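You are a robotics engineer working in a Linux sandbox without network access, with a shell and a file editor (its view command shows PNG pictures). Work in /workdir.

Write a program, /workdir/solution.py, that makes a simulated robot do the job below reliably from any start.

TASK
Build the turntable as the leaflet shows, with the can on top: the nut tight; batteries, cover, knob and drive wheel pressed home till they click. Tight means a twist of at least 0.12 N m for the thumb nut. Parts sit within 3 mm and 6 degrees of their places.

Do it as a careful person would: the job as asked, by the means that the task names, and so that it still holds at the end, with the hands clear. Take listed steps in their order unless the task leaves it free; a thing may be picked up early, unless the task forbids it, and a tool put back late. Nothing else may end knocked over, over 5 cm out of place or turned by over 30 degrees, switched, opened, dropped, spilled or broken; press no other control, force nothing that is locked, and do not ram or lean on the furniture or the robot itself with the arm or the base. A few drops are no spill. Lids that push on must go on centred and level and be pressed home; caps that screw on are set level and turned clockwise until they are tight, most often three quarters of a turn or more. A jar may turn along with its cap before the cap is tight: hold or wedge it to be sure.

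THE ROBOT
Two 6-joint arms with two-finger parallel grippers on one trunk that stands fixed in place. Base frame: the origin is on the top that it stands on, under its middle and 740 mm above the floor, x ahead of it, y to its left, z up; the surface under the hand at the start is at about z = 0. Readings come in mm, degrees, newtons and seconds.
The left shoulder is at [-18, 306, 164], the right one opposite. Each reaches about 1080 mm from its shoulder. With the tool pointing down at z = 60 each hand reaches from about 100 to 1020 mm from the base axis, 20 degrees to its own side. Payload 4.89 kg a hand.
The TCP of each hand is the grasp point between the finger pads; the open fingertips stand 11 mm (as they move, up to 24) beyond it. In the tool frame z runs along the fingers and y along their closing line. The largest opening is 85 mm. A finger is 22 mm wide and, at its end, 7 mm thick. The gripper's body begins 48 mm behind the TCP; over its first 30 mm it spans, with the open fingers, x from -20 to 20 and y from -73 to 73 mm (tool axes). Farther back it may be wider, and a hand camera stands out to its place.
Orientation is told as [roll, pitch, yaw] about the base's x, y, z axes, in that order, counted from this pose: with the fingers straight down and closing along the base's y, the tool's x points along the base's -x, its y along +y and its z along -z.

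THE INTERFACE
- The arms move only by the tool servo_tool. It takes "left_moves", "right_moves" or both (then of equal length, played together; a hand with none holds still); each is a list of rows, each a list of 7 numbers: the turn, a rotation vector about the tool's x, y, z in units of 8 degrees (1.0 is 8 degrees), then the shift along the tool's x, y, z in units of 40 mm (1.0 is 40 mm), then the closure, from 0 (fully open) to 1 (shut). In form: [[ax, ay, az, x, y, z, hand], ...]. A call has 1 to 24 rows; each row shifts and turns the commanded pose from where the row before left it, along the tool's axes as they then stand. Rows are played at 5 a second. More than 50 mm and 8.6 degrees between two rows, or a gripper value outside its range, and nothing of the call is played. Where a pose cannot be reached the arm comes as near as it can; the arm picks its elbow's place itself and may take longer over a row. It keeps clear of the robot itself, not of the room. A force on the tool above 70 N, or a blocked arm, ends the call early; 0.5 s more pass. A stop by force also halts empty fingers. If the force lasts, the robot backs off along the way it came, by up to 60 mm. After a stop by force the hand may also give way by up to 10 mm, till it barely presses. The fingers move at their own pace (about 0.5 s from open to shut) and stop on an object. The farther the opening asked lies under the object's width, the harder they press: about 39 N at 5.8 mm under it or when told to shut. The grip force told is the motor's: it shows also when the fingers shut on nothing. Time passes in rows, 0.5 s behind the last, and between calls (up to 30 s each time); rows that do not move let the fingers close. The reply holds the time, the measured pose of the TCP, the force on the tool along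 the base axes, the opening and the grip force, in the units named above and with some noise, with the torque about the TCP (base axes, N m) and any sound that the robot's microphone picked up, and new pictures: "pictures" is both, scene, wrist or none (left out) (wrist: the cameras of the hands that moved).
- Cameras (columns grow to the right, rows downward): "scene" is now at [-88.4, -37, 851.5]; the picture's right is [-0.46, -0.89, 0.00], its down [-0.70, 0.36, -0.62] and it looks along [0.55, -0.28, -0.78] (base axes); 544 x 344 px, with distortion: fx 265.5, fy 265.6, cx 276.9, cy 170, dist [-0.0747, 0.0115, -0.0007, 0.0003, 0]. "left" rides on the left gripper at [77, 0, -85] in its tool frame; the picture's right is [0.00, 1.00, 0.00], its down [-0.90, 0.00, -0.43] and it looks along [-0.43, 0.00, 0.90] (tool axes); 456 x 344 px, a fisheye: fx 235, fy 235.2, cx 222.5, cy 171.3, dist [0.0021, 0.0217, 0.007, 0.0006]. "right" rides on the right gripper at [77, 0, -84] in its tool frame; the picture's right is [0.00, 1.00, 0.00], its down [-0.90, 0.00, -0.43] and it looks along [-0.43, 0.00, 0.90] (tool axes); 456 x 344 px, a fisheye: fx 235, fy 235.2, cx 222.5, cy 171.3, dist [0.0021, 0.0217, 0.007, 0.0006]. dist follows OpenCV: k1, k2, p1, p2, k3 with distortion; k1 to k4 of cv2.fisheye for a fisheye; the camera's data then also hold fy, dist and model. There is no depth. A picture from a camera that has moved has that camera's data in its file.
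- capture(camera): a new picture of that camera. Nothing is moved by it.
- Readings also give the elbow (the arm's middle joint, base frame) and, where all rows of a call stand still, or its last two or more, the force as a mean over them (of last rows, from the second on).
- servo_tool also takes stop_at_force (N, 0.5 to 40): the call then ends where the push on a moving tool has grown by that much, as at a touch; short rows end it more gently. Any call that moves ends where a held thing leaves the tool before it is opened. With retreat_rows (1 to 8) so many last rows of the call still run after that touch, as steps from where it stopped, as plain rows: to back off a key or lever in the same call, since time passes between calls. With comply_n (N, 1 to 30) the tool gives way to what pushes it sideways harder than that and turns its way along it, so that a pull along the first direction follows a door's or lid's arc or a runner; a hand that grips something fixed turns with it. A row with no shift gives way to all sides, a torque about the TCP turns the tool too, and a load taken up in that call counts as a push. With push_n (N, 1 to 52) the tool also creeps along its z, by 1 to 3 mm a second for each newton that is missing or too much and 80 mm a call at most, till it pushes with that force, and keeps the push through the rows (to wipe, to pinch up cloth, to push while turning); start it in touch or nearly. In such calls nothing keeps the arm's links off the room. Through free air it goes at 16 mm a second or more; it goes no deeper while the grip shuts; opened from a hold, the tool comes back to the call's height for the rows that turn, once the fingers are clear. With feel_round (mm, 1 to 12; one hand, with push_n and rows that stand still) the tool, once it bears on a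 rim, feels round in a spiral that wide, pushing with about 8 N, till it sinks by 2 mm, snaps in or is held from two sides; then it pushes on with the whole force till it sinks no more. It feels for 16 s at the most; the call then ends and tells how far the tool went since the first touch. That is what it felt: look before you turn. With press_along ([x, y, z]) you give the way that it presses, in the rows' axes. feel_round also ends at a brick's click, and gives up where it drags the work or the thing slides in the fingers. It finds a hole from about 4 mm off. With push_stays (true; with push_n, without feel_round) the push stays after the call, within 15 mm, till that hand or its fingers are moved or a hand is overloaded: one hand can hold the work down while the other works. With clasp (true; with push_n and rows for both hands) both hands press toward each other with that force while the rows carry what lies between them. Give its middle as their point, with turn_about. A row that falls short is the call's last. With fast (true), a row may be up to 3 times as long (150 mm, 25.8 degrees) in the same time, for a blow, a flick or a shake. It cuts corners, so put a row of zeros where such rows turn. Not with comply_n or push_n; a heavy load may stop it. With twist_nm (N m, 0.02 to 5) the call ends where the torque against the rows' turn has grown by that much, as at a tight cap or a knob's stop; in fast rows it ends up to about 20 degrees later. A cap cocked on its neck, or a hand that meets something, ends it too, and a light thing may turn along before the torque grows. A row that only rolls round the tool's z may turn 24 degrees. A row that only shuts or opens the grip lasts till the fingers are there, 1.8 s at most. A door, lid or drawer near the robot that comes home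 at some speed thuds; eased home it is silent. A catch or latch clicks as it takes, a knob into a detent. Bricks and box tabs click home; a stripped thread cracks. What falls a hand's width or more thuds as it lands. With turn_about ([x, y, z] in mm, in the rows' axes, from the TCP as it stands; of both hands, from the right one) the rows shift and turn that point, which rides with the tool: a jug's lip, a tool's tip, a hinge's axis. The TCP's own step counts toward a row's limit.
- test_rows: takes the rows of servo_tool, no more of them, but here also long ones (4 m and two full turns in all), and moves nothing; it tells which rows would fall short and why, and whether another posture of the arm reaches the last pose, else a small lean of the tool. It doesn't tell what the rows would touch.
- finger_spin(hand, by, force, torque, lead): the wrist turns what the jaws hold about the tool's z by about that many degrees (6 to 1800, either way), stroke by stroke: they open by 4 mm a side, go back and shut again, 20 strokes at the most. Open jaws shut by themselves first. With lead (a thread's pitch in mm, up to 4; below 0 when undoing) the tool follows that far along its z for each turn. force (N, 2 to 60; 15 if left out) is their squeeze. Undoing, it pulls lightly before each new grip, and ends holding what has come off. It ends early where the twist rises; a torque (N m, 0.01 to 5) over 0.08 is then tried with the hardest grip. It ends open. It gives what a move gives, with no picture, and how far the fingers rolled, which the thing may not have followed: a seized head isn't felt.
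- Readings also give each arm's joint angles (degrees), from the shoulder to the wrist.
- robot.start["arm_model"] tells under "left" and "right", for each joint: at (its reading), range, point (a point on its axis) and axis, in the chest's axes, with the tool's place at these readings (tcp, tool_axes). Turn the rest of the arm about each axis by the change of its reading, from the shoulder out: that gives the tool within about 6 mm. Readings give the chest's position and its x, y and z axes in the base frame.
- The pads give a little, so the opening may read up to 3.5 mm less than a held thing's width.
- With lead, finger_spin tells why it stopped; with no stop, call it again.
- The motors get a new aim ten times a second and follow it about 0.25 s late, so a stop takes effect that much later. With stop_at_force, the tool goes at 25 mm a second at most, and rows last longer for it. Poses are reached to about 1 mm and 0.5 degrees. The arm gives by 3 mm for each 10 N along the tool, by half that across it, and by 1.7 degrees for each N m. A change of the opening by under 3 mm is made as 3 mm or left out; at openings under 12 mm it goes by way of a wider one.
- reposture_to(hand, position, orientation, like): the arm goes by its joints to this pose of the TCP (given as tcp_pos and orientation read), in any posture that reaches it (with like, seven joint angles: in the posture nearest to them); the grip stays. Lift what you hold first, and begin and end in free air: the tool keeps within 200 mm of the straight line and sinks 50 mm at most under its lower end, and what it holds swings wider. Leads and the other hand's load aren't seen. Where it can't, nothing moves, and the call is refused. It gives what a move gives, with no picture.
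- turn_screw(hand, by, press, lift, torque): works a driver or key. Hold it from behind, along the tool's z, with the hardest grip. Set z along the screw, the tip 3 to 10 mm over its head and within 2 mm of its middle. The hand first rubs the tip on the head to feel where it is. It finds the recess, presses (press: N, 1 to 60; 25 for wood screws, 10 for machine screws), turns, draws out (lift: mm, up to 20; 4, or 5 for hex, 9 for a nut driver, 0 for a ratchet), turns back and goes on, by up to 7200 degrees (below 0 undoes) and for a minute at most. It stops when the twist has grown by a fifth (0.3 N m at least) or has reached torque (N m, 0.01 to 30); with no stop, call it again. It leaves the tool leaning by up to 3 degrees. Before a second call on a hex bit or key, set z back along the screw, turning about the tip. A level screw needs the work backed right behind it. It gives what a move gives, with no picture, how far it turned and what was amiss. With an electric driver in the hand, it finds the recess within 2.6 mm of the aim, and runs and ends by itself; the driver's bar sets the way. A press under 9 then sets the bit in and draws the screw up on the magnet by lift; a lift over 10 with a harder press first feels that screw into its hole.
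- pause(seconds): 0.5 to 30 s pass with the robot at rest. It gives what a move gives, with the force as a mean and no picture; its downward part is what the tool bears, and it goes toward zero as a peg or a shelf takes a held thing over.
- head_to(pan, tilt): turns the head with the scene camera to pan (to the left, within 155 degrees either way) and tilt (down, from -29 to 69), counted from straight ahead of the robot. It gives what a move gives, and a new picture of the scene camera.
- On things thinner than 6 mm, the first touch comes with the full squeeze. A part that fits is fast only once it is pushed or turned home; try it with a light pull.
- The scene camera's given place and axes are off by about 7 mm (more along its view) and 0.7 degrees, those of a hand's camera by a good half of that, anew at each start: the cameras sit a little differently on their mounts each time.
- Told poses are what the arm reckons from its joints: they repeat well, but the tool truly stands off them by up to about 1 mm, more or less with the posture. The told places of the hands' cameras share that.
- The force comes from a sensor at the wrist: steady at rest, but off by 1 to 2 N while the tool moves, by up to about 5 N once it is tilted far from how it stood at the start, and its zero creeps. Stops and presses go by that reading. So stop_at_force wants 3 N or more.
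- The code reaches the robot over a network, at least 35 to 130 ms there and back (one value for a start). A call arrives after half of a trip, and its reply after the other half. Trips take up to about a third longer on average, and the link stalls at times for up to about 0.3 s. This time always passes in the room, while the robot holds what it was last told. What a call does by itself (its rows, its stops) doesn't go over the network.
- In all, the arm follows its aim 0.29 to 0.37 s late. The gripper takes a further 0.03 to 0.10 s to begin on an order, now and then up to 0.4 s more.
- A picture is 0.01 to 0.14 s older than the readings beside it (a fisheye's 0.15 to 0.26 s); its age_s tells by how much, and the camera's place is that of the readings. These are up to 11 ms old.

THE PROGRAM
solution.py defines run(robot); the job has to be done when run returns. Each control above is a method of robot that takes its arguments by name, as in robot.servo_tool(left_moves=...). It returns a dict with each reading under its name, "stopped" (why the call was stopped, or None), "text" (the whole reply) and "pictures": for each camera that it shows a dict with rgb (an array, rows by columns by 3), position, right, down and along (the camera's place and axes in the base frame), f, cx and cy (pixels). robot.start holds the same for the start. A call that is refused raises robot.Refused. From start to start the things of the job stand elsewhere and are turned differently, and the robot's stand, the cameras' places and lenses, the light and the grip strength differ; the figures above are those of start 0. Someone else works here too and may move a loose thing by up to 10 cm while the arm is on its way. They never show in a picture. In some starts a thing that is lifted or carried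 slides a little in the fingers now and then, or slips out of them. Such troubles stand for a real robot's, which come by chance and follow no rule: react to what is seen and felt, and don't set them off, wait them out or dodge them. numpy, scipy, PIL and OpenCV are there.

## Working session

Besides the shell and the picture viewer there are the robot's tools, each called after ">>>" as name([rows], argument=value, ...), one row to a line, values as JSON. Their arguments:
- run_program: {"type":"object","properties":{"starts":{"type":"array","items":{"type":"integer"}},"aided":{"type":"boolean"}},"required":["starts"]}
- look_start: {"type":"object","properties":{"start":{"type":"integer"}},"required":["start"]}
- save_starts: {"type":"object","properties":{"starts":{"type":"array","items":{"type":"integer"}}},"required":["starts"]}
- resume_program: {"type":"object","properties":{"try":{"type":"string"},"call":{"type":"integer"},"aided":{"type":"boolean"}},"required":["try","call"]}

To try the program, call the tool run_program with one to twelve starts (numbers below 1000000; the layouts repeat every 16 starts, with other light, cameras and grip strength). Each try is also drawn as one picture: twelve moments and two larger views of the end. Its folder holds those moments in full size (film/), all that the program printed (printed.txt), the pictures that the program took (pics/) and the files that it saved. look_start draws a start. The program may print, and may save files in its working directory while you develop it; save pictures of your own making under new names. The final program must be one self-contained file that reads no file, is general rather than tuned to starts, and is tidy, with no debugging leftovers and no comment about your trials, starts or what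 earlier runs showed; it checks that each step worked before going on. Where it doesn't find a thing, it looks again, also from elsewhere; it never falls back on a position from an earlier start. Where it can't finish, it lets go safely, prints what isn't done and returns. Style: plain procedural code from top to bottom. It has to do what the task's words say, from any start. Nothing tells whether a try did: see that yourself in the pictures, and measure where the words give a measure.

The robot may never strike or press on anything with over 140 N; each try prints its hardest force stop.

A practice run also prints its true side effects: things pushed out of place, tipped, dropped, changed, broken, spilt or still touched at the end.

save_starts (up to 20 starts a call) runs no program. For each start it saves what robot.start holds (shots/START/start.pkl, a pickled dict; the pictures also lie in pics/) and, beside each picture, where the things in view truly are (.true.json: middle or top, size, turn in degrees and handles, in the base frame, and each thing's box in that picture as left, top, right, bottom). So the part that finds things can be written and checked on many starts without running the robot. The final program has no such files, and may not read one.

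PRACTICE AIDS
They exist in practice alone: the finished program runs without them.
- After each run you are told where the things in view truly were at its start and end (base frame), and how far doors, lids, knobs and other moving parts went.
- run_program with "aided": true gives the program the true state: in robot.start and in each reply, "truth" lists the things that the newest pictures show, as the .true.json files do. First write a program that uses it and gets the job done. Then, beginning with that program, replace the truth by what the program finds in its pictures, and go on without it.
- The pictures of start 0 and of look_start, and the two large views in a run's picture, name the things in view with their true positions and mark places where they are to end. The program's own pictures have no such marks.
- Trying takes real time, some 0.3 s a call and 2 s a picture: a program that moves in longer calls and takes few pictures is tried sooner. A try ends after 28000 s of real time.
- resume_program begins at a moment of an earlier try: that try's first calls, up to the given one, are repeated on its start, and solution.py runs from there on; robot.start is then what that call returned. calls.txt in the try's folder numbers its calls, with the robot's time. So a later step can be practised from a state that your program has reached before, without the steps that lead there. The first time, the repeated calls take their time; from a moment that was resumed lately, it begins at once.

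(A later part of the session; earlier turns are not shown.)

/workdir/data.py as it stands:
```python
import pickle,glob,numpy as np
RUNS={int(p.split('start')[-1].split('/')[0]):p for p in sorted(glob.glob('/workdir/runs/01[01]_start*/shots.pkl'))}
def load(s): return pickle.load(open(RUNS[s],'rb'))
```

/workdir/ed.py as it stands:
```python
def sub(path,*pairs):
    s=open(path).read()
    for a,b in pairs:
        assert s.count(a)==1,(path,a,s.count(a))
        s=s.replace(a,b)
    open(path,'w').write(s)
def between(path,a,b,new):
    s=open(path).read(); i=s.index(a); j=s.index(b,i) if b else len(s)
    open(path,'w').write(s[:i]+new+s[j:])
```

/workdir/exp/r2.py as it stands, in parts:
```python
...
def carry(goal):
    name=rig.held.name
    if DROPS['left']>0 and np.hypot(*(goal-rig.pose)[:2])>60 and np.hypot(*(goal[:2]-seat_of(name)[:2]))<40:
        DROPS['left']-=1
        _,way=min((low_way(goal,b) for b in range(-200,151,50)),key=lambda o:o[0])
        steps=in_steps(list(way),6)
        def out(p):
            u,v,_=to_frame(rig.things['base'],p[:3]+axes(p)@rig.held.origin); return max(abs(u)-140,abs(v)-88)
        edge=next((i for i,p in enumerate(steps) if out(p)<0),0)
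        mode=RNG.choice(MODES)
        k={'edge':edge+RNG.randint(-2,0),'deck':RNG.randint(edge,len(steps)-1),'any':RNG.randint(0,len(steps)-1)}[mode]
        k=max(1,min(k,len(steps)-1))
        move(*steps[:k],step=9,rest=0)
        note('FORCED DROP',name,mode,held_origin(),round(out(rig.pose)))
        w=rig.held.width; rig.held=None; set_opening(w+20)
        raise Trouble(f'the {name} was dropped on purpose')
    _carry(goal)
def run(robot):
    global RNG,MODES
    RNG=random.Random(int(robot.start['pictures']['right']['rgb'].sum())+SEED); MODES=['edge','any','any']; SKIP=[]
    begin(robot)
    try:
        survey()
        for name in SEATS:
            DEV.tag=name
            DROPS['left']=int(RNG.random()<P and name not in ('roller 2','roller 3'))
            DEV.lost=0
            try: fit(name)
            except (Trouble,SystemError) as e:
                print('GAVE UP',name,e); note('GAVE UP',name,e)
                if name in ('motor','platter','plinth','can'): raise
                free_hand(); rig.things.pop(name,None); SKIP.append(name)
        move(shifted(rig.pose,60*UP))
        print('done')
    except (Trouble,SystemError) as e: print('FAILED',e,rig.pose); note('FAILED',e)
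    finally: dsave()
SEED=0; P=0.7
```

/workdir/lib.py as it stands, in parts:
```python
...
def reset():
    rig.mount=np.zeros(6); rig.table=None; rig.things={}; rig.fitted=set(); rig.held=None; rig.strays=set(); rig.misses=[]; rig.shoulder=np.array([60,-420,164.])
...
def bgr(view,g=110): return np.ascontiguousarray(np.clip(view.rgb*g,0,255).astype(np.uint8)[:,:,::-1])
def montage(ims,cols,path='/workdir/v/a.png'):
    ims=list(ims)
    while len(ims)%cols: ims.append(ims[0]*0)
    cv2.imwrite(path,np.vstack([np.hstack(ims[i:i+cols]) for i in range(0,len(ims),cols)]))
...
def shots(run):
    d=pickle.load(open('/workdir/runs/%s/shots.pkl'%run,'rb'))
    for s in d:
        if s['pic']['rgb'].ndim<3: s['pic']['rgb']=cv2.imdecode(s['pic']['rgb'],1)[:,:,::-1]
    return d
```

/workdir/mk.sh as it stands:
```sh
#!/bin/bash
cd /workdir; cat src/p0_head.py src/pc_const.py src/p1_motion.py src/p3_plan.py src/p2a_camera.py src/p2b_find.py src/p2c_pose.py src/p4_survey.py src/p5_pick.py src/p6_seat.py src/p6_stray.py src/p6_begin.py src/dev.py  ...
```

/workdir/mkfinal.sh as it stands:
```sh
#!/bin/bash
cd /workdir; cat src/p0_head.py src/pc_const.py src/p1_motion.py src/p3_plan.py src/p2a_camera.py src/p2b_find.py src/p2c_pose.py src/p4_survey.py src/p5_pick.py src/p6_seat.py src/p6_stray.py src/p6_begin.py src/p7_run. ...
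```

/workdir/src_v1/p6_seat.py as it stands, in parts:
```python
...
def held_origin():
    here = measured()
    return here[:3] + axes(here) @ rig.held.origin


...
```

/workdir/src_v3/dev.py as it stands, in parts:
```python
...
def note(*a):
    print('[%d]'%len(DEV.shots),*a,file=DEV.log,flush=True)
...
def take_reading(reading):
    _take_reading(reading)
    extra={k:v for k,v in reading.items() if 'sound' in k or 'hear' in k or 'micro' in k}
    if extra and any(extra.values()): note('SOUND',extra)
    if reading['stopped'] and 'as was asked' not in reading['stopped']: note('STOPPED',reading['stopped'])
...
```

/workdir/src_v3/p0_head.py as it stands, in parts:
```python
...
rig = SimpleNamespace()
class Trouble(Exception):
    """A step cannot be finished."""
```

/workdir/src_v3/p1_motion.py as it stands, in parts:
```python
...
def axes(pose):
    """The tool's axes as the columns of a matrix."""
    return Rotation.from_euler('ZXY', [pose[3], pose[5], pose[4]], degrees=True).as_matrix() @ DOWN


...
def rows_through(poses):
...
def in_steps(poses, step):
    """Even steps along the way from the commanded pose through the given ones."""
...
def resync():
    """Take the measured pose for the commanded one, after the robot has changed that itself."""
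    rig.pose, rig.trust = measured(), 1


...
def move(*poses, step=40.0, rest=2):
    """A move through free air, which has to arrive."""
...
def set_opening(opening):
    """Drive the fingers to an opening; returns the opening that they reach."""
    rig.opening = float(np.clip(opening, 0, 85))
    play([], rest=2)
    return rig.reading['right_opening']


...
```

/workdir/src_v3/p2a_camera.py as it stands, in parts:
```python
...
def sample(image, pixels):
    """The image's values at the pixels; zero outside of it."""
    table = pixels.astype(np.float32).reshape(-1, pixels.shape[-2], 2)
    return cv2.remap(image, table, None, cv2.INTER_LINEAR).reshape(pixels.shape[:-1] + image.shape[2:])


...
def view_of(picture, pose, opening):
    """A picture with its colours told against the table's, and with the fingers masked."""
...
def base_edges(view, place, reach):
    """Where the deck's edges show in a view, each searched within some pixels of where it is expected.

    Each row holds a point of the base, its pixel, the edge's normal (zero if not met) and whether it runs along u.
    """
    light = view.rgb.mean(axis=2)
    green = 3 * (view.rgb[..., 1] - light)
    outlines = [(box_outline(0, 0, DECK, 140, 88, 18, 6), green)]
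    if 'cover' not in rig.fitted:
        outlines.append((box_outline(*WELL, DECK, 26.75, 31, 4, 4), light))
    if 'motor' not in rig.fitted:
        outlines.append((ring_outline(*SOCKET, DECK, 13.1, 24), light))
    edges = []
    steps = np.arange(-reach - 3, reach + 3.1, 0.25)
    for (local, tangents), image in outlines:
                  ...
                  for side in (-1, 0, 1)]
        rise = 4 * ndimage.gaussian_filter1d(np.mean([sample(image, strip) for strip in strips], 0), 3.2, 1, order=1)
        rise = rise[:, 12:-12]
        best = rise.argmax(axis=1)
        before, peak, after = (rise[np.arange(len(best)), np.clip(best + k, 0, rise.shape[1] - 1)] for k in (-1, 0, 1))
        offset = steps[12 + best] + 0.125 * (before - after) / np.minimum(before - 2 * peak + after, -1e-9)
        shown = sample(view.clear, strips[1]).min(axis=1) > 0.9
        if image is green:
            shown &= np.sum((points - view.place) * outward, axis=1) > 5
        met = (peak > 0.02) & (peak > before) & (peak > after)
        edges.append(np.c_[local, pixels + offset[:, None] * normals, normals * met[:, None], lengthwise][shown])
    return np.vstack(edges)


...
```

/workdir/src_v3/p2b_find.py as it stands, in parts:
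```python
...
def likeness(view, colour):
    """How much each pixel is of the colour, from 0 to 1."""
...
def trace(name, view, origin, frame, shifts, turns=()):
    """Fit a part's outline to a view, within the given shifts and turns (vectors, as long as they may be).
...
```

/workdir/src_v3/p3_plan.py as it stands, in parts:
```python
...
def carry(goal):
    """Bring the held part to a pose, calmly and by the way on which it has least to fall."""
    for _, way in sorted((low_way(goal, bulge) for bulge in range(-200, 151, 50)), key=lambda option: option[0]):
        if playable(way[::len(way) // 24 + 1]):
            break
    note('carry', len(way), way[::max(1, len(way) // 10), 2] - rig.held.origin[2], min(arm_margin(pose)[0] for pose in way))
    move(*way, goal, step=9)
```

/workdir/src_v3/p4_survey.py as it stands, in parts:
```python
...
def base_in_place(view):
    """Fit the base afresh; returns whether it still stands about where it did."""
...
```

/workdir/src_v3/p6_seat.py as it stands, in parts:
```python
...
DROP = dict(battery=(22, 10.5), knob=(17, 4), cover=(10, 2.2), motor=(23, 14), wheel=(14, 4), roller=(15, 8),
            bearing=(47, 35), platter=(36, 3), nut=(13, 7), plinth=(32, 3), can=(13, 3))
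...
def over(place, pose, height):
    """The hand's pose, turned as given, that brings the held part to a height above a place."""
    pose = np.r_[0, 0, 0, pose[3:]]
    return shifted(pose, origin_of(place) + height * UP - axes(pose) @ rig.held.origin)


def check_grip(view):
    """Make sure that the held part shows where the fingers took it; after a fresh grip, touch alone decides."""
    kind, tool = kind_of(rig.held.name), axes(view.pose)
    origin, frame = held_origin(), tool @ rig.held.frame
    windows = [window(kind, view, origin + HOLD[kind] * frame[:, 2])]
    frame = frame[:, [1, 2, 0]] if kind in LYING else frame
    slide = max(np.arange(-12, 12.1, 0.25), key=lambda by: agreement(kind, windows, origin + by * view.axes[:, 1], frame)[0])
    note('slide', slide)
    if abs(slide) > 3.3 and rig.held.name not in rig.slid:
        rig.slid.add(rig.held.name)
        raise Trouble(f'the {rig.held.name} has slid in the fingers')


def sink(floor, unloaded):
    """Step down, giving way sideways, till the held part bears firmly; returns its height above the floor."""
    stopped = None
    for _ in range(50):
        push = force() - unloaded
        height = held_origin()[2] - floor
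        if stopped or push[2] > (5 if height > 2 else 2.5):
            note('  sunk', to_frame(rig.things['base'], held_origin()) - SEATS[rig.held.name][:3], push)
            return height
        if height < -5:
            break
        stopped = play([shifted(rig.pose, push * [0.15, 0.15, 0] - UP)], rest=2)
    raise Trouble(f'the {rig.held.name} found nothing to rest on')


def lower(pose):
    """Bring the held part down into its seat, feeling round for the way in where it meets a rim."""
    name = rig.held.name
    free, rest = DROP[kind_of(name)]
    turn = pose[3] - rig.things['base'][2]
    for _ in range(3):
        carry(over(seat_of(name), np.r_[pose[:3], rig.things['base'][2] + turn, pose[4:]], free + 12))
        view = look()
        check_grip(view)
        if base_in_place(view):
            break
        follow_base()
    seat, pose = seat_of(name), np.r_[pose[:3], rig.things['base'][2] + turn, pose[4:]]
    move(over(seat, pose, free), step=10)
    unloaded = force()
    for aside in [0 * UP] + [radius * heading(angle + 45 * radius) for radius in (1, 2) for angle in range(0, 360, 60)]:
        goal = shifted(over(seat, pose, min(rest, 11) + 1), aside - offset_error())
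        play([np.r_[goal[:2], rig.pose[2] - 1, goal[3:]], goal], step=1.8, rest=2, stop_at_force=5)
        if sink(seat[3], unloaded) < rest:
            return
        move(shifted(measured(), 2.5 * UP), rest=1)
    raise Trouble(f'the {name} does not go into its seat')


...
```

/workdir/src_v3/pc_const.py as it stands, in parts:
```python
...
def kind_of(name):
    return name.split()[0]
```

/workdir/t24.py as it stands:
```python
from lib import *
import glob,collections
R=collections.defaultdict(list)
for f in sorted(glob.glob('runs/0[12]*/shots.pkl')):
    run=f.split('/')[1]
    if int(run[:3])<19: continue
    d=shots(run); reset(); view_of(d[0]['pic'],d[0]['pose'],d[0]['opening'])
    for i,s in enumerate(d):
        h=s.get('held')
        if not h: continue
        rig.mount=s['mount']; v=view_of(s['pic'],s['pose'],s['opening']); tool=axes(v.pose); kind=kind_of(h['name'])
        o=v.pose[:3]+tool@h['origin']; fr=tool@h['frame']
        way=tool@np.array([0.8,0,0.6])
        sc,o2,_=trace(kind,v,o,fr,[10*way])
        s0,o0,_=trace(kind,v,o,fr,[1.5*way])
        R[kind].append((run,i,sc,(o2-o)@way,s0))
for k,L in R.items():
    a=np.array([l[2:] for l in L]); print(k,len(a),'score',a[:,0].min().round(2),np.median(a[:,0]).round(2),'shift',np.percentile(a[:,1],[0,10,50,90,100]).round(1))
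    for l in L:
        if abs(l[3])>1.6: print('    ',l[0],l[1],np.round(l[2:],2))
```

```bash
cd /workdir && grep "calibrate\|\] base" runs/032_start30/log.txt | cut -d' ' -f1-3 | tr '\n' ';'; echo; grep -h calibrate runs/03[12]*/log.txt | cut -d' ' -f3 | tr '\n' ' '; echo; grep "^\[6[12]\]" runs/032_start23/log.txt | sed 's/  */ /g' | cut -c1-100;  grep -h -B1 "fingers rolled: 10" runs/03[12]*/log.txt | grep sunk | sed 's/  */ /g'; grep "^\[20\]" runs/032_start26/log.txt | sed 's/  */ /g' | cut -c1-120; python - <<'EOF'
from lib import *
ims=[]
for r,i in (('032_start25',17),('032_start29',24),('032_start29',39),('032_start25',13)):
    d=shots(r); ims.append(cv2.resize(np.ascontiguousarray(d[i]['pic']['rgb'][110:300,150:300,::-1]),(300,380),interpolation=cv2.INTER_CUBIC))
montage(ims,4)
for r in (23,24,25,26,27,29,30,31): print(r,shots('032_start%d'%r)[-1]['mount'])
EOF
```

```text
[11] calibrate 0.87;[14] base 0.96;[24] base 0.83;[25] base 0.89;[28] base 0.81;[29] base 0.98;[32] base 0.44;[33] base 0.99;[34] base 0.4;[35] base 0.99;[36] base 0.47;[37] base 0.62;[40] base 0.98;[41] base 0.97;[44] base 0.44;[45] base 1.0;[46] base 0.44;[47] base 0.98;[48] base 0.4;[49] base 1.0;[50] base 1.0;[53] base 0.96;[54] base 0.94;[57] base 1.0;[58] base 1.0;[61] base 1.0;[62] base 1.0;[65] base 1.0;[66] base 1.0;[69] base 1.0;[70] base 1.0;[73] base 1.0;[74] base 1.0;[77] base 1.0;[78] base 1.0;[81] base 1.0;[82] base 0.98;[85] base 1.0;[86] base 0.98;[89] base 1.0;[90] base 1.0;
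0.9 0.85 0.85 0.89 0.9 0.89 0.76 0.03 0.96 0.87 0.9 
[61] sight nut [0.6 0.1 0. 0. ]
[61] grip nut 24.7 25.7 [ 0.1 -0.2 0.1 0. 0. 0.2] [0.2 0.1 1.5]
[61] carry 22 [20.1 20.1 42.1 56.1 56.1 56.1 66.2 81.1 81.1 90.1 90.1] 54.6398361740265
[62] slide -1.25
[62] base 0.95 [-1.5 1.1 0.9]
[62] sunk [-0.2 -0.3 8.5] [-1.7 0.4 6.6]
[62] sunk [-0.7 0.4 8.6] [-1.7 0.7 5.8]
[62] sunk [-0.7 -0.3 8.4] [-0.4 0. 6. ]
[62] sunk [-0.1 -0.2 8.3] [-1.6 0.3 9.2]
[62] sunk [-0.3 -0.3 8.6] [-0.9 0.4 6.6]
[62] sunk [-0.1 -0. 8.5] [-1.2 0.6 6.6]
[62] sunk [-0.3 -0.3 8.4] [-1.7 0.4 6.5]
[62] sunk [-0.9 -0.6 8.4] [-1.3 0. 6.1]
[62] sunk [-0.5 -0.7 8.2] [-0.9 -0.3 6.2]
[62] sunk [-0. -0.8 9.7] [-1.2 1. 5.3]
[62] sunk [1.3 0.2 9.5] [-1.1 0.6 5.8]
[62] sunk [1.1 1.8 9.3] [-1.6 -0.1 6.1]
[62] sunk [-1. 1.7 9.3] [-1.1 0.6 6.3]
[62] TROUBLE the nut does not go into its seat [ 325.9 -432.7 110.5 -30.2 -0. -0.6]
[62] carry 26 [90.2 90.2 81.2 81.2 81.2 57.5 32.8 20.2 20.2 20.2 20.2 20.2 20.2] 57.79100306399465
[62] sunk [-323.4 88.7 -68.4] [-1.4 -0.8 5.7]
[81] sunk [-0. 0. 5.9] [-2.1 1.1 5.9]
[71] sunk [0.1 0.3 6.1] [-1.5 0.9 6.4]
[73] sunk [ 0.3 -0.3 5.8] [-1.8 0.9 6. ]
[62] sunk [-0.2 0.3 5.7] [-1.6 -0.1 5.9]
[73] sunk [-0. 0.2 6.1] [1.3 1.6 6.2]
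[64] sunk [-0.1 0.3 6.4] [-2.6 1.7 5.4]
[62] sunk [-0.1 -0.2 6.2] [-1.4 0.5 6.5]
[103] sunk [-0.3 0. 5.9] [-1.9 0. 6. ]
[81] sunk [ 0.1 -0.2 5.7] [-1.3 0.9 5.6]
[62] sunk [-0.2 -0.3 6.1] [-1.7 1.6 6.3]
[20] slide 0.0
[20] base 0.9 [ 1.1 1.6 -0.8]
[20] STOPPED stopped in row 3 (right hand): the force on the tool passed its limit at 70 N (the readings are from after 
[20] sunk [-0.2 -0.3 8.2] [-0.2 0.3 0.2]
[20] top battery 2 5.8 0
[20] SOUND {'heard': 'snap'}
[20] pressed battery 2 -0.0 [ 0. 1.3 10.4] True
23 [ 2.64  2.81  0.74 -0.88  0.32  0.05]
24 [ 2.93  1.41 -5.1  -0.01  0.13 -0.1 ]
25 [ 1.19  1.76  4.63 -0.39 -0.39 -0.22]
26 [ 0.79 -2.22 -2.28 -0.2  -0.32 -0.2 ]
27 [ 2.37 -1.84  7.83 -0.09 -0.17 -0.33]
29 [-1.54  1.97  3.31  0.17 -0.04  0.24]
30 [-0.69  0.08  2.14 -0.4   0.72 -0.66]
31 [-1.99 -1.    5.16 -0.08 -0.14 -0.25]
```

View /workdir/v/a.png

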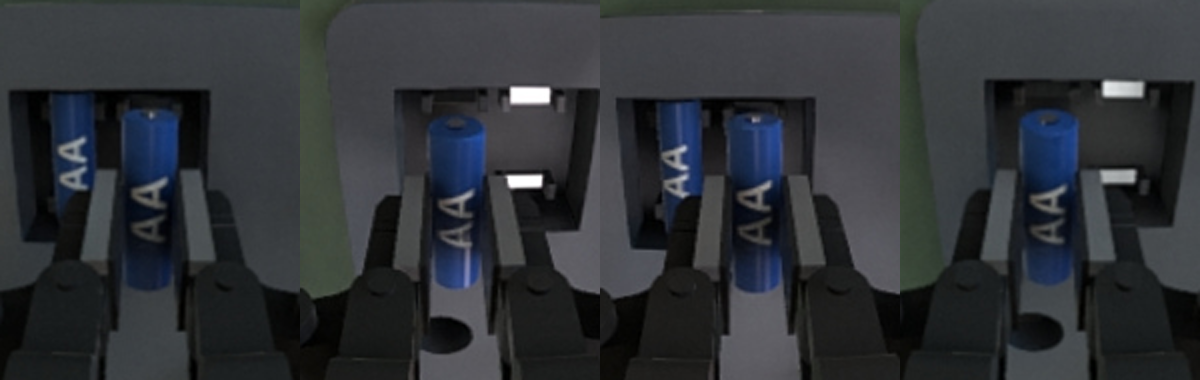

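```bash
cd /workdir && sed -i 's/int(run\[:3\])<19/int(run[:3])<29/; s/if abs(l\[3\])>1.6/if abs(l[3])>1.5 and k!="roller"/' t24.py; python t24.py 2>&1 | tail -22; python - <<'EOF'
from lib import *
d=shots('032_start30'); reset(); view_of(d[0]['pic'],d[0]['pose'],d[0]['opening']); ims=[]
for i in (31,43,36):
    s=d[i]; rig.mount=s['mount']; rig.things=s['things']; rig.fitted=set(s['fitted']); v=view_of(s['pic'],s['pose'],s['opening']); im=bgr(v)
    for e in base_edges(v,rig.things['base'],3): cv2.circle(im,tuple(e[3:5].round().astype(int)),2,(0,255,0) if e[5:7].any() else (0,0,255),-1)
    ims.append(im)
montage(ims,3)
EOF
```

```text
battery 4 score 0.34 0.36 shift [0.1 0.1 0.4 0.8 0.9]
knob 2 score 0.41 0.42 shift [-0.5 -0.5 -0.4 -0.4 -0.4]
cover 2 score 0.4 0.4 shift [0.4 0.4 0.4 0.5 0.5]
motor 2 score 0.38 0.39 shift [-1.5 -1.4 -1.  -0.6 -0.5]
wheel 2 score 0.52 0.53 shift [-0.9 -0.8 -0.5 -0.2 -0.1]
roller 8 score 0.27 0.32 shift [-0.8 -0.6  7.9 10.  11.4]
bearing 2 score 0.62 0.65 shift [-0.2 -0.2 -0.1 -0.   0. ]
platter 2 score 0.37 0.37 shift [-0.3 -0.2 -0.   0.2  0.3]
nut 2 score 0.4 0.41 shift [-0.3 -0.2  0.   0.2  0.3]
plinth 2 score 0.46 0.47 shift [-0.6 -0.6 -0.4 -0.2 -0.2]
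can 2 score 0.33 0.34 shift [-0.4 -0.4 -0.3 -0.2 -0.2]
```

View /workdir/v/a.png

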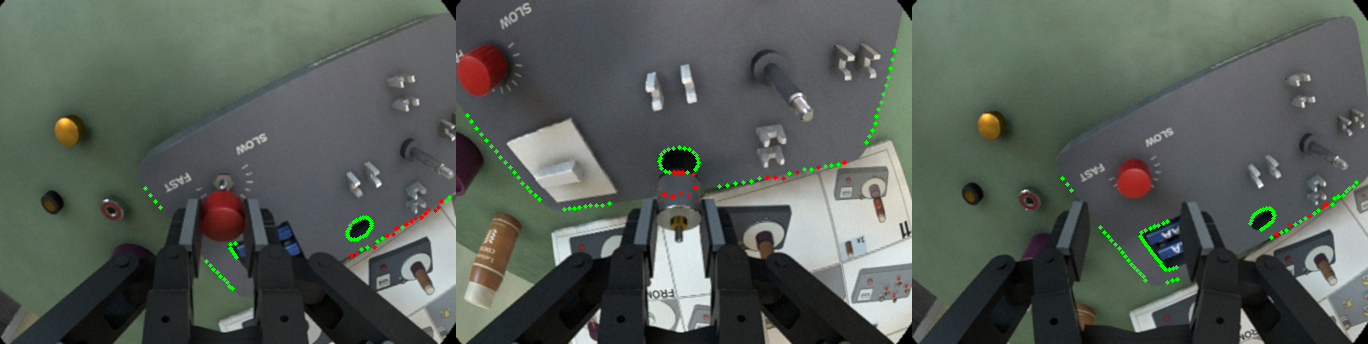

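```bash
cd /workdir && sed -i "s/runs\/0\[12\]\*/runs\/0[123]*/" t24.py; python t24.py 2>&1 | tail -22; cat > t27.py <<'EOF'
import lib,sys,numpy as np
src=open('src/p2a_camera.py').read()
runs=['032_start30','032_start29','032_start27','032_start23','032_start31','031_start44']
data={r:lib.shots(r) for r in runs}
for w in (0,0.15,0.3):
    exec(src.replace("3 * (view.rgb[..., 1] - light)","3 * (view.rgb[..., 1] - light) + %g * light"%w),lib.__dict__)
    for r in runs:
        d=data[r]; lib.reset(); rig=lib.rig; lib.view_of(d[0]['pic'],d[0]['pose'],85); out=[]
        idx=[int(l.split(']')[0][1:])-1 for l in open('runs/%s/log.txt'%r) if '] base ' in l]
        lib.note=lambda *a: out.append(np.r_[a[1],a[2]/10])
        for i in idx:
            s=d[i]; rig.mount=s['mount']; rig.things=dict(s['things']); rig.fitted=set(s['fitted']); h=s['held']
            rig.held=h and lib.SimpleNamespace(**h); lib.measured=lambda: s['pose']
            lib.base_in_place(lib.view_of(s['pic'],s['pose'],s['opening']))
        o=np.array(out); print(w,r,np.sort(o[:,0])[:5],o[:,0].mean().round(2),o[:,1:].mean(0),np.sqrt((o[:,1:]**2).mean(0)))
EOF
python t27.py
```

```text
battery 27 score 0.33 0.35 shift [-0.7 -0.3  0.   0.5  0.9]
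knob 16 score 0.38 0.41 shift [-0.7 -0.4 -0.2  0.2  0.2]
cover 12 score 0.36 0.39 shift [0.3 0.3 0.5 1.  1. ]
motor 17 score 0.36 0.41 shift [-1.5 -1.   0.1  2.8  3. ]
     032_start30 44 [0.42 2.9  0.35]
     032_start30 45 [0.42 2.6  0.4 ]
     032_start30 46 [0.42 2.7  0.4 ]
     032_start30 47 [0.42 2.5  0.41]
     032_start30 48 [0.43 3.   0.35]
wheel 12 score 0.48 0.51 shift [-0.9 -0.7 -0.1  0.1  0.6]
roller 48 score 0.26 0.34 shift [-2.  -1.2 -0.3  8.6 12.3]
bearing 12 score 0.62 0.63 shift [-0.4 -0.4 -0.   0.3  0.4]
platter 12 score 0.36 0.37 shift [-0.7 -0.3  0.2  0.3  0.5]
nut 13 score 0.4 0.43 shift [-0.8 -0.3  0.1  0.5  1.1]
plinth 12 score 0.44 0.47 shift [-0.6 -0.4  0.   0.1  0.5]
can 12 score 0.32 0.33 shift [-0.6 -0.5 -0.3  0.   0.3]
0 032_start30 [0.44 0.44 0.47 0.54 0.56] 0.83 [-0.    0.13  0.04] [0.48 0.68 0.2 ]
0 032_start29 [0.69 0.71 0.8  0.8  0.85] 0.93 [-0.06  0.11  0.  ] [0.46 0.33 0.14]
0 032_start27 [0.68 0.78 0.8  0.86 0.86] 0.92 [-0.06  0.    0.03] [0.41 0.54 0.16]
0 032_start23 [0.68 0.79 0.83 0.86 0.86] 0.94 [-0.04  0.09  0.02] [0.37 0.38 0.16]
0 032_start31 [0.71 0.84 0.95 0.95 0.96] 0.97 [-0.03 -0.02  0.05] [0.31 0.29 0.16]
0 031_start44 [0.02 0.02 0.02 0.02 0.86] 0.86 [-0.16 -0.41 -0.01] [0.87 1.34 0.15]
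0.15 032_start30 [0.47 0.6  0.6  0.64 0.67] 0.81 [0.04 0.15 0.05] [0.47 0.68 0.18]
0.15 032_start29 [0.63 0.67 0.69 0.69 0.72] 0.86 [0.03 0.14 0.04] [0.5  0.35 0.16]
0.15 032_start27 [0.64 0.81 0.81 0.83 0.88] 0.92 [-0.08  0.05  0.03] [0.43 0.54 0.18]
0.15 032_start23 [0.63 0.79 0.86 0.9  0.91] 0.94 [-0.02  0.13  0.03] [0.38 0.39 0.17]
0.15 032_start31 [0.71 0.84 0.94 0.96 0.96] 0.98 [-0.01  0.01  0.06] [0.31 0.3  0.17]
0.15 031_start44 [0.02 0.02 0.06 0.06 0.86] 0.86 [-0.21 -0.38  0.02] [0.96 1.4  0.12]
0.3 032_start30 [0.47 0.48 0.58 0.58 0.6 ] 0.77 [0.13 0.16 0.06] [0.51 0.68 0.2 ]
0.3 032_start29 [0.5  0.53 0.55 0.57 0.57] 0.77 [0.09 0.17 0.08] [0.52 0.39 0.19]
0.3 032_start27 [0.6  0.76 0.85 0.85 0.86] 0.92 [-0.1   0.09  0.03] [0.45 0.56 0.19]
0.3 032_start23 [0.63 0.79 0.87 0.88 0.88] 0.93 [-0.01  0.15  0.05] [0.39 0.39 0.17]
0.3 032_start31 [0.71 0.84 0.9  0.95 0.96] 0.97 [-0.    0.03  0.07] [0.33 0.31 0.17]
0.3 031_start44 [0.04 0.04 0.05 0.05 0.8 ] 0.85 [-0.32 -0.38  0.06] [1.33 1.53 0.23]
```

```bash
cd /workdir && python - <<'EOF'
from ed import *
sub('src/p2a_camera.py',("""            shown &= np.sum((points - view.place) * outward, axis=1) > 5
""","""            shown &= np.sum((points - view.place) * outward, axis=1) > 5
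            shown &= sample(likeness(view, 'white'), strips[1]).max(axis=1) < 0.5
"""))
between('src/p6_seat.py','def check_grip(view):','def sink(','''def check_grip(view):
    """Make sure that the held part shows where the fingers took it; after a fresh grip, touch alone decides.

    So it does for a roller, whose two ends are easily taken for each other.
    """
    name, origin = rig.held.name, held_origin()
    slide = trace(kind_of(name), view, origin, axes(view.pose) @ rig.held.frame, [10 * view.axes[:, 1]])[1] - origin
    note('slide', round(np.linalg.norm(slide) * (kind_of(name) != 'roller'), 1))
    if np.linalg.norm(slide) > 3.3 and name not in rig.slid and kind_of(name) != 'roller':
        rig.slid.add(name)
        raise Trouble(f'the {name} has slid in the fingers')


''')
sub('src/p6_seat.py',("""    for _ in range(3):
        carry(over(""","""    for last in (False, False, True):
        carry(over("""),("        if base_in_place(view):\n            break","        if base_in_place(view) or last:\n            break"))
EOF
sed -i 's/for w in (0,0.15,0.3)/for w in (0,)/' t27.py; python t27.py; grep "^\[4[89]\]" runs/032_start30/log.txt | sed 's/  */ /g' | cut -c1-100
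```

```text
0 032_start30 [0.59 0.78 0.79 0.79 0.79] 0.89 [ 0.08  0.18 -0.06] [0.52 0.62 0.21]
0 032_start29 [0.75 0.79 0.83 0.86 0.89] 0.94 [-0.04  0.12 -0.01] [0.47 0.34 0.17]
0 032_start27 [0.68 0.71 0.78 0.82 0.87] 0.92 [-0.07 -0.02  0.03] [0.41 0.55 0.15]
0 032_start23 [0.68 0.75 0.86 0.86 0.88] 0.93 [-0.01  0.11  0.04] [0.39 0.37 0.15]
0 032_start31 [0.68 0.84 0.95 0.96 0.96] 0.97 [-0.02 -0.01  0.05] [0.31 0.29 0.16]
0 031_start44 [0.02 0.02 0.04 0.04 0.86] 0.86 [-0.21 -0.42  0.01] [1.01 1.34 0.12]
[48] slide -2.75
[48] base 0.4 [ 6.1 -5. 1.4]
[49] base 1.0 [-0.2 -3.4 -0.2]
[49] sunk [0.1 1.2 4.7] [-0.8 0.7 6. ]
[49] top motor -0.5 0
[49] pressed motor -1.3 [-1.4 -1.5 12.2] False
```

```bash
cd /workdir && python - <<'EOF'
from ed import *
sub('exp/r2.py',("""        move(*steps[:k],step=9,rest=0)
        note('FORCED DROP',name,mode,held_origin(),round(out(rig.pose)))
        w=rig.held.width; rig.held=None; set_opening(w+20)
""","""        j=max(1,k-8); move(*steps[:j],step=9,rest=0)
        rest=in_steps(steps[j:k+3],9); rest+=[rest[-1]]*max(0,4-len(rest)); rows=rows_through(rest); w=rig.held.width
        note('FORCED DROP',name,mode,steps[k][:3]+axes(steps[k])@rig.held.origin,round(out(steps[k])))
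        for r in rows[-3:]: r[6]=1-(w+12)/85
        rig.held=None; rig.opening=w+12; take_reading(rig.robot.servo_tool(right_moves=rows)); resync()
"""),("MODES=['edge','any','any']","MODES=['edge','deck','deck']"),("SEED=0; P=0.7","SEED=1; P=0.75"))
EOF
./mk.sh exp/r2.py
```

```text
(no output)
```

>>> run_program(starts=[32,35,42,46])

```text
start 32: the program ran to its end; ended at 2385 s after 1292 calls; force stops 0; side effects: none; picture: runs/033_start32/film.png
truly, at the start (base frame, mm): turntable base middle [306.0, -493.0, 40.0], turned -97.0 degrees; motor middle [148.0, -558.0, 21.0], turned 168.0 degrees; roller middle [243.0, -156.0, 16.0], turned -88.0 degrees; roller middle [245.0, -200.0, 16.0], turned -88.0 degrees; roller middle [247.0, -244.0, 16.0], turned -88.0 degrees; roller middle [249.0, -288.0, 16.0], turned -88.0 degrees; ball bearing middle [160.0, -702.0, 5.0], turned -169.0 degrees; platter middle [381.0, -208.0, 11.0], turned 172.0 degrees; plinth middle [395.0, -743.0, 20.0], turned -176.0 degrees; display can middle [480.0, -824.0, 64.0], turned -102.0 degrees; battery middle [180.0, -181.0, 15.0], turned -88.0 degrees; battery middle [184.0, -269.0, 15.0], turned -88.0 degrees; battery cover middle [367.0, -855.0, 8.0], turned -107.0 degrees; speed knob middle [254.0, -732.0, 9.0], turned -180.0 degrees; drive wheel middle [264.0, -783.0, 6.0], turned -153.0 degrees; thumb nut middle [247.0, -680.0, 6.0], turned 164.0 degrees
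truly, at the end (base frame, mm): turntable base middle [306.0, -492.0, 40.0], turned -96.0 degrees; motor middle [362.0, -503.0, 35.0], turned -17.0 degrees; roller middle [317.0, -388.0, 41.0], turned 84.0 degrees; roller middle [307.0, -487.0, 41.0], turned -96.0 degrees; roller middle [262.0, -432.0, 41.0], turned 175.0 degrees; roller middle [361.0, -442.0, 41.0], turned 173.0 degrees; platter middle [312.0, -437.0, 60.0], turned 12.0 degrees; plinth middle [190.0, -472.0, 20.0], turned -119.0 degrees; display can middle [480.0, -824.0, 64.0], turned -102.0 degrees; battery middle [347.0, -585.0, 21.0], turned -97.0 degrees; battery middle [322.0, -582.0, 21.0], turned -97.0 degrees; battery cover middle [334.0, -583.0, 38.0], turned -96.0 degrees; speed knob middle [296.0, -641.0, 12.0], turned 2.0 degrees; drive wheel middle [362.0, -503.0, 52.0], turned -114.0 degrees; thumb nut middle [312.0, -437.0, 78.0], turned -167.0 degrees; turntable leaflet middle [556.0, -535.0, 133.0], turned -94.0 degrees
Trouble: the battery 1 was dropped on purpose.
Trouble: the battery 2 was dropped on purpose.
Trouble: the knob was dropped on purpose.
Trouble: the knob was not found.
GAVE UP knob the knob was not found
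Trouble: the cover is not where it was.
Trouble: the cover was dropped on purpose.
Trouble: the motor was dropped on purpose.
Trouble: the roller 1 was dropped on purpose.
Trouble: the bearing was dropped on purpose.
Trouble: no way was found to take the bearing as it lies.
Trouble: no way was found to take the bearing as it lies.
Trouble: the platter was dropped on purpose.
Trouble: the nut was dropped on purpose.
Trouble: the plinth was dropped on purpose.
Trouble: the plinth was not found.
GAVE UP plinth the plinth was not found
FAILED the plinth was not found [ 246.7 -532.5  105.9   87.8   -0.     0. ]

start 35: the program ran to its end; ended at 5537 s after 3205 calls; force stops 0; side effects: none; picture: runs/033_start35/film.png
truly, at the start (base frame, mm): turntable base middle [340.0, -469.0, 40.0], turned -75.0 degrees; motor middle [201.0, -580.0, 21.0], turned -179.0 degrees; roller middle [322.0, -131.0, 16.0], turned -91.0 degrees; roller middle [321.0, -175.0, 16.0], turned -91.0 degrees; roller middle [320.0, -219.0, 16.0], turned -91.0 degrees; roller middle [319.0, -263.0, 16.0], turned -91.0 degrees; ball bearing middle [199.0, -701.0, 5.0], turned -172.0 degrees; platter middle [578.0, -232.0, 11.0], turned -174.0 degrees; plinth middle [478.0, -702.0, 20.0], turned 178.0 degrees; display can middle [465.0, -785.0, 64.0], turned -68.0 degrees; battery middle [257.0, -151.0, 15.0], turned -91.0 degrees; battery middle [256.0, -239.0, 15.0], turned -91.0 degrees; battery cover middle [372.0, -822.0, 8.0], turned -76.0 degrees; speed knob middle [288.0, -762.0, 9.0], turned -157.0 degrees; drive wheel middle [214.0, -746.0, 6.0], turned -170.0 degrees; thumb nut middle [408.0, -691.0, 6.0], turned -147.0 degrees
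truly, at the end (base frame, mm): turntable base middle [340.0, -468.0, 40.0], turned -75.0 degrees; roller middle [313.0, -367.0, 41.0], turned 105.0 degrees; roller middle [339.0, -464.0, 41.0], turned -75.0 degrees; roller middle [322.0, -306.0, 8.0], turned 168.0 degrees; roller middle [374.0, -403.0, 41.0], turned -165.0 degrees; platter middle [326.0, -415.0, 60.0], turned 100.0 degrees; plinth middle [325.0, -415.0, 77.0], turned -55.0 degrees; display can middle [325.0, -415.0, 154.0], turned -38.0 degrees; battery middle [392.0, -540.0, 23.0], turned -27.0 degrees; battery middle [166.0, -76.0, 7.0], turned -95.0 degrees; battery cover middle [390.0, -913.0, 8.0], turned -95.0 degrees; speed knob middle [315.0, -565.0, 43.0], turned -145.0 degrees; drive wheel middle [392.0, -492.0, 38.0], turned -117.0 degrees; thumb nut middle [326.0, -415.0, 78.0], turned -128.0 degrees; trivet leaflet middle [569.0, 341.0, 133.0], turned -86.0 degrees; trivet base middle [280.0, 336.0, 9.0], turned -86.0 degrees
 lies.
Trouble: no way was found to take the battery 1 as it lies.
Trouble: no way was found to take the battery 1 as it lies.
Trouble: no way was found to take the battery 1 as it lies.
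GAVE UP battery 1 the battery 1 could not be fitted
Trouble: the battery 2 does not go into its seat.
Trouble: no way was found to take the battery 2 as it lies.
Trouble: no way was found to take the battery 2 as it lies.
Trouble: no way was found to take the battery 2 as it lies.
Trouble: no way was found to take the battery 2 as it lies.
Trouble: no way was found to take the battery 2 as it lies.
Trouble: no way was found to take the battery 2 as it lies.
Trouble: no way was found to take the battery 2 as it lies.
Trouble: no way was found to take the battery 2 as it lies.
Trouble: no way was found to take the battery 2 as it lies.
GAVE UP battery 2 the battery 2 could not be fitted
Trouble: the knob was dropped on purpose.
Trouble: the cover was dropped on purpose.
Trouble: the cover does not go into its seat.
Trouble: the cover does not go into its seat.
Trouble: the cover does not go into its seat.
Trouble: the cover does not go into its seat.
Trouble: the cover does not go into its seat.
Trouble: the cover does not go into its seat.
Trouble: the cover does not go into its seat.
Trouble: the cover does not go into its seat.
Trouble: the cover does not go into its seat.
GAVE UP cover the cover could not be fitted
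Trouble: the wheel was dropped on purpose.
Trouble: the wheel was missed.
Trouble: no way was found to take the wheel as it lies.
Trouble: no way was found to take the wheel as it lies.
Trouble: no way was found to take the wheel as it lies.
Trouble: no way was found to take the wheel as it lies.
Trouble: no way was found to take the wheel as it lies.
Trouble: no way was found to take the wheel as it lies.
Trouble: no way was found to take the wheel as it lies.
Trouble: no way was found to take the wheel as it lies.
GAVE UP wheel the wheel could not be fitted
Trouble: the roller 1 was dropped on purpose.
Trouble: the fingers met something on the way down to the roller 1.
Trouble: the roller 4 was dropped on purpose.
Trouble: the roller 4 was not found.
GAVE UP roller 4 the roller 4 was not found
Trouble: the bearing was dropped on purpose.
Trouble: the platter was dropped on purpose.
Trouble: the platter does not go into its seat.
Trouble: the nut was dropped on purpose.
Trouble: the plinth is not where it was.
Trouble: the plinth was dropped on purpose.
done

start 42: the program ran to its end; ended at 1802 s after 1175 calls; force stops 0; side effects: none; picture: runs/033_start42/film.png
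truly, at the start (base frame, mm): turntable base middle [292.0, -494.0, 40.0], turned -79.0 degrees; motor middle [144.0, -649.0, 21.0], turned 153.0 degrees; roller middle [222.0, -166.0, 16.0], turned -110.0 degrees; roller middle [207.0, -208.0, 16.0], turned -110.0 degrees; roller middle [192.0, -249.0, 16.0], turned -110.0 degrees; roller middle [177.0, -290.0, 16.0], turned -110.0 degrees; ball bearing middle [192.0, -688.0, 5.0], turned 160.0 degrees; platter middle [535.0, -282.0, 11.0], turned -178.0 degrees; plinth middle [399.0, -723.0, 20.0], turned -146.0 degrees; display can middle [441.0, -839.0, 64.0], turned -119.0 degrees; battery middle [155.0, -165.0, 15.0], turned -110.0 degrees; battery middle [124.0, -248.0, 15.0], turned -110.0 degrees; battery cover middle [343.0, -841.0, 8.0], turned -88.0 degrees; speed knob middle [244.0, -748.0, 9.0], turned -180.0 degrees; drive wheel middle [239.0, -677.0, 6.0], turned 179.0 degrees; thumb nut middle [304.0, -696.0, 6.0], turned 174.0 degrees
truly, at the end (base frame, mm): turntable base middle [301.0, -496.0, 40.0], turned -82.0 degrees; roller middle [301.0, -492.0, 41.0], turned 98.0 degrees; roller middle [286.0, -392.0, 41.0], turned 98.0 degrees; roller middle [343.0, -435.0, 41.0], turned -171.0 degrees; roller middle [245.0, -449.0, 41.0], turned 7.0 degrees; platter middle [294.0, -442.0, 60.0], turned 70.0 degrees; plinth middle [294.0, -442.0, 77.0], turned -168.0 degrees; display can middle [294.0, -443.0, 154.0], turned -109.0 degrees; battery middle [364.0, -576.0, 21.0], turned -82.0 degrees; battery middle [339.0, -580.0, 21.0], turned 98.0 degrees; battery cover middle [351.0, -578.0, 38.0], turned -82.0 degrees; speed knob middle [266.0, -590.0, 43.0], turned -82.0 degrees; thumb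 nut middle [292.0, -791.0, 6.0], turned -55.0 degrees; trivet leaflet middle [567.0, 316.0, 133.0], turned -89.0 degrees; trivet base middle [278.0, 326.0, 9.0], turned -89.0 degrees; trivet frame middle [328.0, 72.0, 6.0], turned -89.0 degrees
Trouble: the battery 1 was dropped on purpose.
Trouble: the battery 2 was dropped on purpose.
Trouble: the cover was dropped on purpose.
Trouble: the motor was dropped on purpose.
Trouble: the wheel was dropped on purpose.
Trouble: the roller 1 was dropped on purpose.
Trouble: the roller 4 was dropped on purpose.
Trouble: the bearing was dropped on purpose.
Trouble: the platter was dropped on purpose.
Trouble: the nut was dropped on purpose.
Trouble: the arm was stopped (out of reach).
GAVE UP nut the arm was stopped (out of reach)
Trouble: the can was dropped on purpose.
done

start 46: the program ran to its end; ended at 2144 s after 1179 calls; force stops 0; side effects: none; picture: runs/033_start46/film.png
truly, at the start (base frame, mm): turntable base middle [437.0, -453.0, 40.0], turned -98.0 degrees; motor middle [159.0, -528.0, 21.0], turned 166.0 degrees; roller middle [187.0, -180.0, 16.0], turned -54.0 degrees; roller middle [213.0, -216.0, 16.0], turned -54.0 degrees; roller middle [239.0, -251.0, 16.0], turned -54.0 degrees; roller middle [265.0, -287.0, 16.0], turned -54.0 degrees; ball bearing middle [350.0, -643.0, 5.0], turned -171.0 degrees; platter middle [474.0, -164.0, 11.0], turned 158.0 degrees; plinth middle [414.0, -685.0, 20.0], turned 171.0 degrees; display can middle [534.0, -752.0, 64.0], turned -114.0 degrees; battery middle [149.0, -236.0, 15.0], turned -54.0 degrees; battery middle [200.0, -307.0, 15.0], turned -54.0 degrees; battery cover middle [449.0, -821.0, 8.0], turned -72.0 degrees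; speed knob middle [256.0, -704.0, 9.0], turned 165.0 degrees; drive wheel middle [303.0, -700.0, 6.0], turned -175.0 degrees; thumb nut middle [273.0, -617.0, 6.0], turned -142.0 degrees
truly, at the end (base frame, mm): turntable base middle [436.0, -453.0, 40.0], turned -97.0 degrees; motor middle [491.0, -465.0, 35.0], turned -36.0 degrees; roller middle [446.0, 4.0, 9.0], turned 68.0 degrees; roller middle [449.0, -349.0, 41.0], turned -97.0 degrees; roller middle [393.0, -392.0, 41.0], turned -7.0 degrees; roller middle [493.0, -404.0, 41.0], turned -7.0 degrees; ball bearing middle [443.0, -398.0, 44.0], turned -77.0 degrees; platter middle [442.0, -398.0, 60.0], turned 121.0 degrees; plinth middle [454.0, -568.0, 60.0], turned 173.0 degrees; display can middle [534.0, -752.0, 64.0], turned -114.0 degrees; battery middle [450.0, -543.0, 21.0], turned -97.0 degrees; battery middle [475.0, -546.0, 21.0], turned -97.0 degrees; battery cover middle [463.0, -545.0, 38.0], turned -97.0 degrees; speed knob middle [378.0, -534.0, 43.0], turned 149.0 degrees; drive wheel middle [491.0, -465.0, 52.0], turned -150.0 degrees; thumb nut middle [443.0, -398.0, 78.0], turned -112.0 degrees
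Trouble: the battery 1 was dropped on purpose.
Trouble: the knob was dropped on purpose.
Trouble: the cover was dropped on purpose.
Trouble: the motor was dropped on purpose.
Trouble: the wheel was dropped on purpose.
Trouble: the roller 1 was dropped on purpose.
Trouble: the roller 1 was not found.
GAVE UP roller 1 the roller 1 was not found
Trouble: the bearing was dropped on purpose.
Trouble: the nut was dropped on purpose.
Trouble: the plinth was dropped on purpose.
Trouble: the plinth was not found.
GAVE UP plinth the plinth was not found
FAILED the plinth was not found [ 372.  -557.   121.    90.2   -0.     0. ]
```

```bash
cd /workdir; python summ.py 033 | sed 's/\[[0-9]*\]TROUBLE the [a-z 0-9]* was dropped on purpose \[[^]]*\] |//g' | cut -c1-1800
```

```text
033_start32   [37]NOT HOME battery 2 |  [75]TROUBLE the knob was not found [ 260.4 -637.1 114.4 67.3 -0. 0. ] | [99]GAVE UP knob the knob was not found | [101]TROUBLE the cover is not where it was [ 367.6 -854.6 49.9 -107.4 -0. 0. ] |  [121]NOT HOME cover |   [168]base 0.0 [ 1.4 -0.2 0.8] | [171]base 0.0 [-3.5 0.4 0.2] |  [203]TROUBLE no way was found to take the bearing as it lies [ 364.2 -650.3 93. 76.4 0. 0. ] | [225]TROUBLE no way was found to take the bearing as it lies [ 363.7 -748.7 71. 65.8 -0. 0. ] | [247]NOT HOME bearing |  [271]NOT HOME platter |   [319]TROUBLE the plinth was not found [ 246.8 -532.6 106. 87.7 0. -0. ] | [339]GAVE UP plinth the plinth was not found | [339]FAILED the plinth was not found
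033_start35  [23]TROUBLE no way was found to take the battery 1 as it lies [ 379.9 -563. 102. 89.8 0. 0. ] | [33]TROUBLE no way was found to take the battery 1 as it lies [ 380. -563. 102. 89.7 -0. 0. ] | [43]TROUBLE no way was found to take the battery 1 as it lies [ 379.8 -563.1 102. 89.8 0. 0. ] | [53]TROUBLE no way was found to take the battery 1 as it lies [ 379.9 -563. 102. 89.8 0. 0. ] | [63]TROUBLE no way was found to take the battery 1 as it lies [ 377.8 -563. 102. 89.6 0. 0. ] | [73]TROUBLE no way was found to take the battery 1 as it lies [ 379.9 -563. 102. 89.7 -0. -0. ] | [83]TROUBLE no way was found to take the battery 1 as it lies [ 377.8 -563. 102. 89.6 -0. 0. ] | [93]TROUBLE no way was found to take the battery 1 as it lies [ 379.9 -563.1 102. 89.7 -0. 0. ] | [103]TROUBLE no way was found to take the battery 1 as it lies [ 380. -563. 102. 89.8 -0. 0. ] | [103]GAVE UP battery 1 the battery 1 could not be fitted | [106]TROUBLE the battery 2 does not go into its seat [ 389.4 -546.5 64.8 -75.3 -0.1 0.1] | [116]TROUBLE no way was found to take the battery 2 as it lies [ 373.8 -563. 114.1 89.4 0. 0. ] | [126]TROUBLE no way was found to take the battery 2 as it lies [ 375.7 -565.1 102. 89.2 -0. 0. ] | [136]TROUBLE no way was found to take the battery 2 as it lies [ 375.6 -565. 102. 89.2 -0. 0. ] | [146]TROUBLE no way was found to take the battery 2 as it lies [ 375.7 -565. 102. 89.2 0. 0. ] | [156]TROUBLE no way was found to take the battery 2 as it lies [ 375.6 -565. 95.4 89.2 0. 0. ] | [166]TROUBLE no way was found to take the battery 2 as it lies [ 373.5 -565. 102. 89. -0. 0. ] | [176]TROUBLE no way was found to take the battery 2 as it lies [ 373.6 -565.1 102. 89.1 0. -0. ] | [186]TROUBLE no way was found to take the battery 2 as it lies [ 373.6 -565. 102.
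033_start42 [12]drawn 223.4472434608807 [-5.7 1.2 -0.1] |  [27]in seat battery 1 [0.97] [ 0. -4.8] 0.0 |  [41]in seat battery 2 [0.84] [ 0.4 -4.3] -3.299999999999997 |   [72]base 0.61 [2.2 6.8 0.2] |      [157]NOT HOME platter |  [181]NOT HOME nut | [191]NOT HOME nut | [191]TROUBLE the arm was stopped (out of reach) [ 202.4 -1053.9 279.3 71. -51.2 -0.1] | [191]GAVE UP nut the arm was stopped (out of reach) |  [207]NOT HOME can
033_start46  [25]in seat battery 1 [0.93] [-0.9 -4.5] 0.0 | [29]in seat battery 2 [0.84] [ 0. -4.9] -0.75 |  [41]NOT HOME knob | [51]NOT HOME knob | [63]knob 4 sinks |   [89]NOT HOME motor |   [145]TROUBLE the roller 1 was not found [ 502.1 -490.3 77. 104. 0. 0. ] | [161]GAVE UP roller 1 the roller 1 was not found |   [203]NOT HOME nut |  [245]TROUBLE the plinth was not found [ 372.1 -557. 121. 90.3 0. -0. ] | [273]GAVE UP plinth the plinth was not found | [273]FAILED the plinth was not found
```

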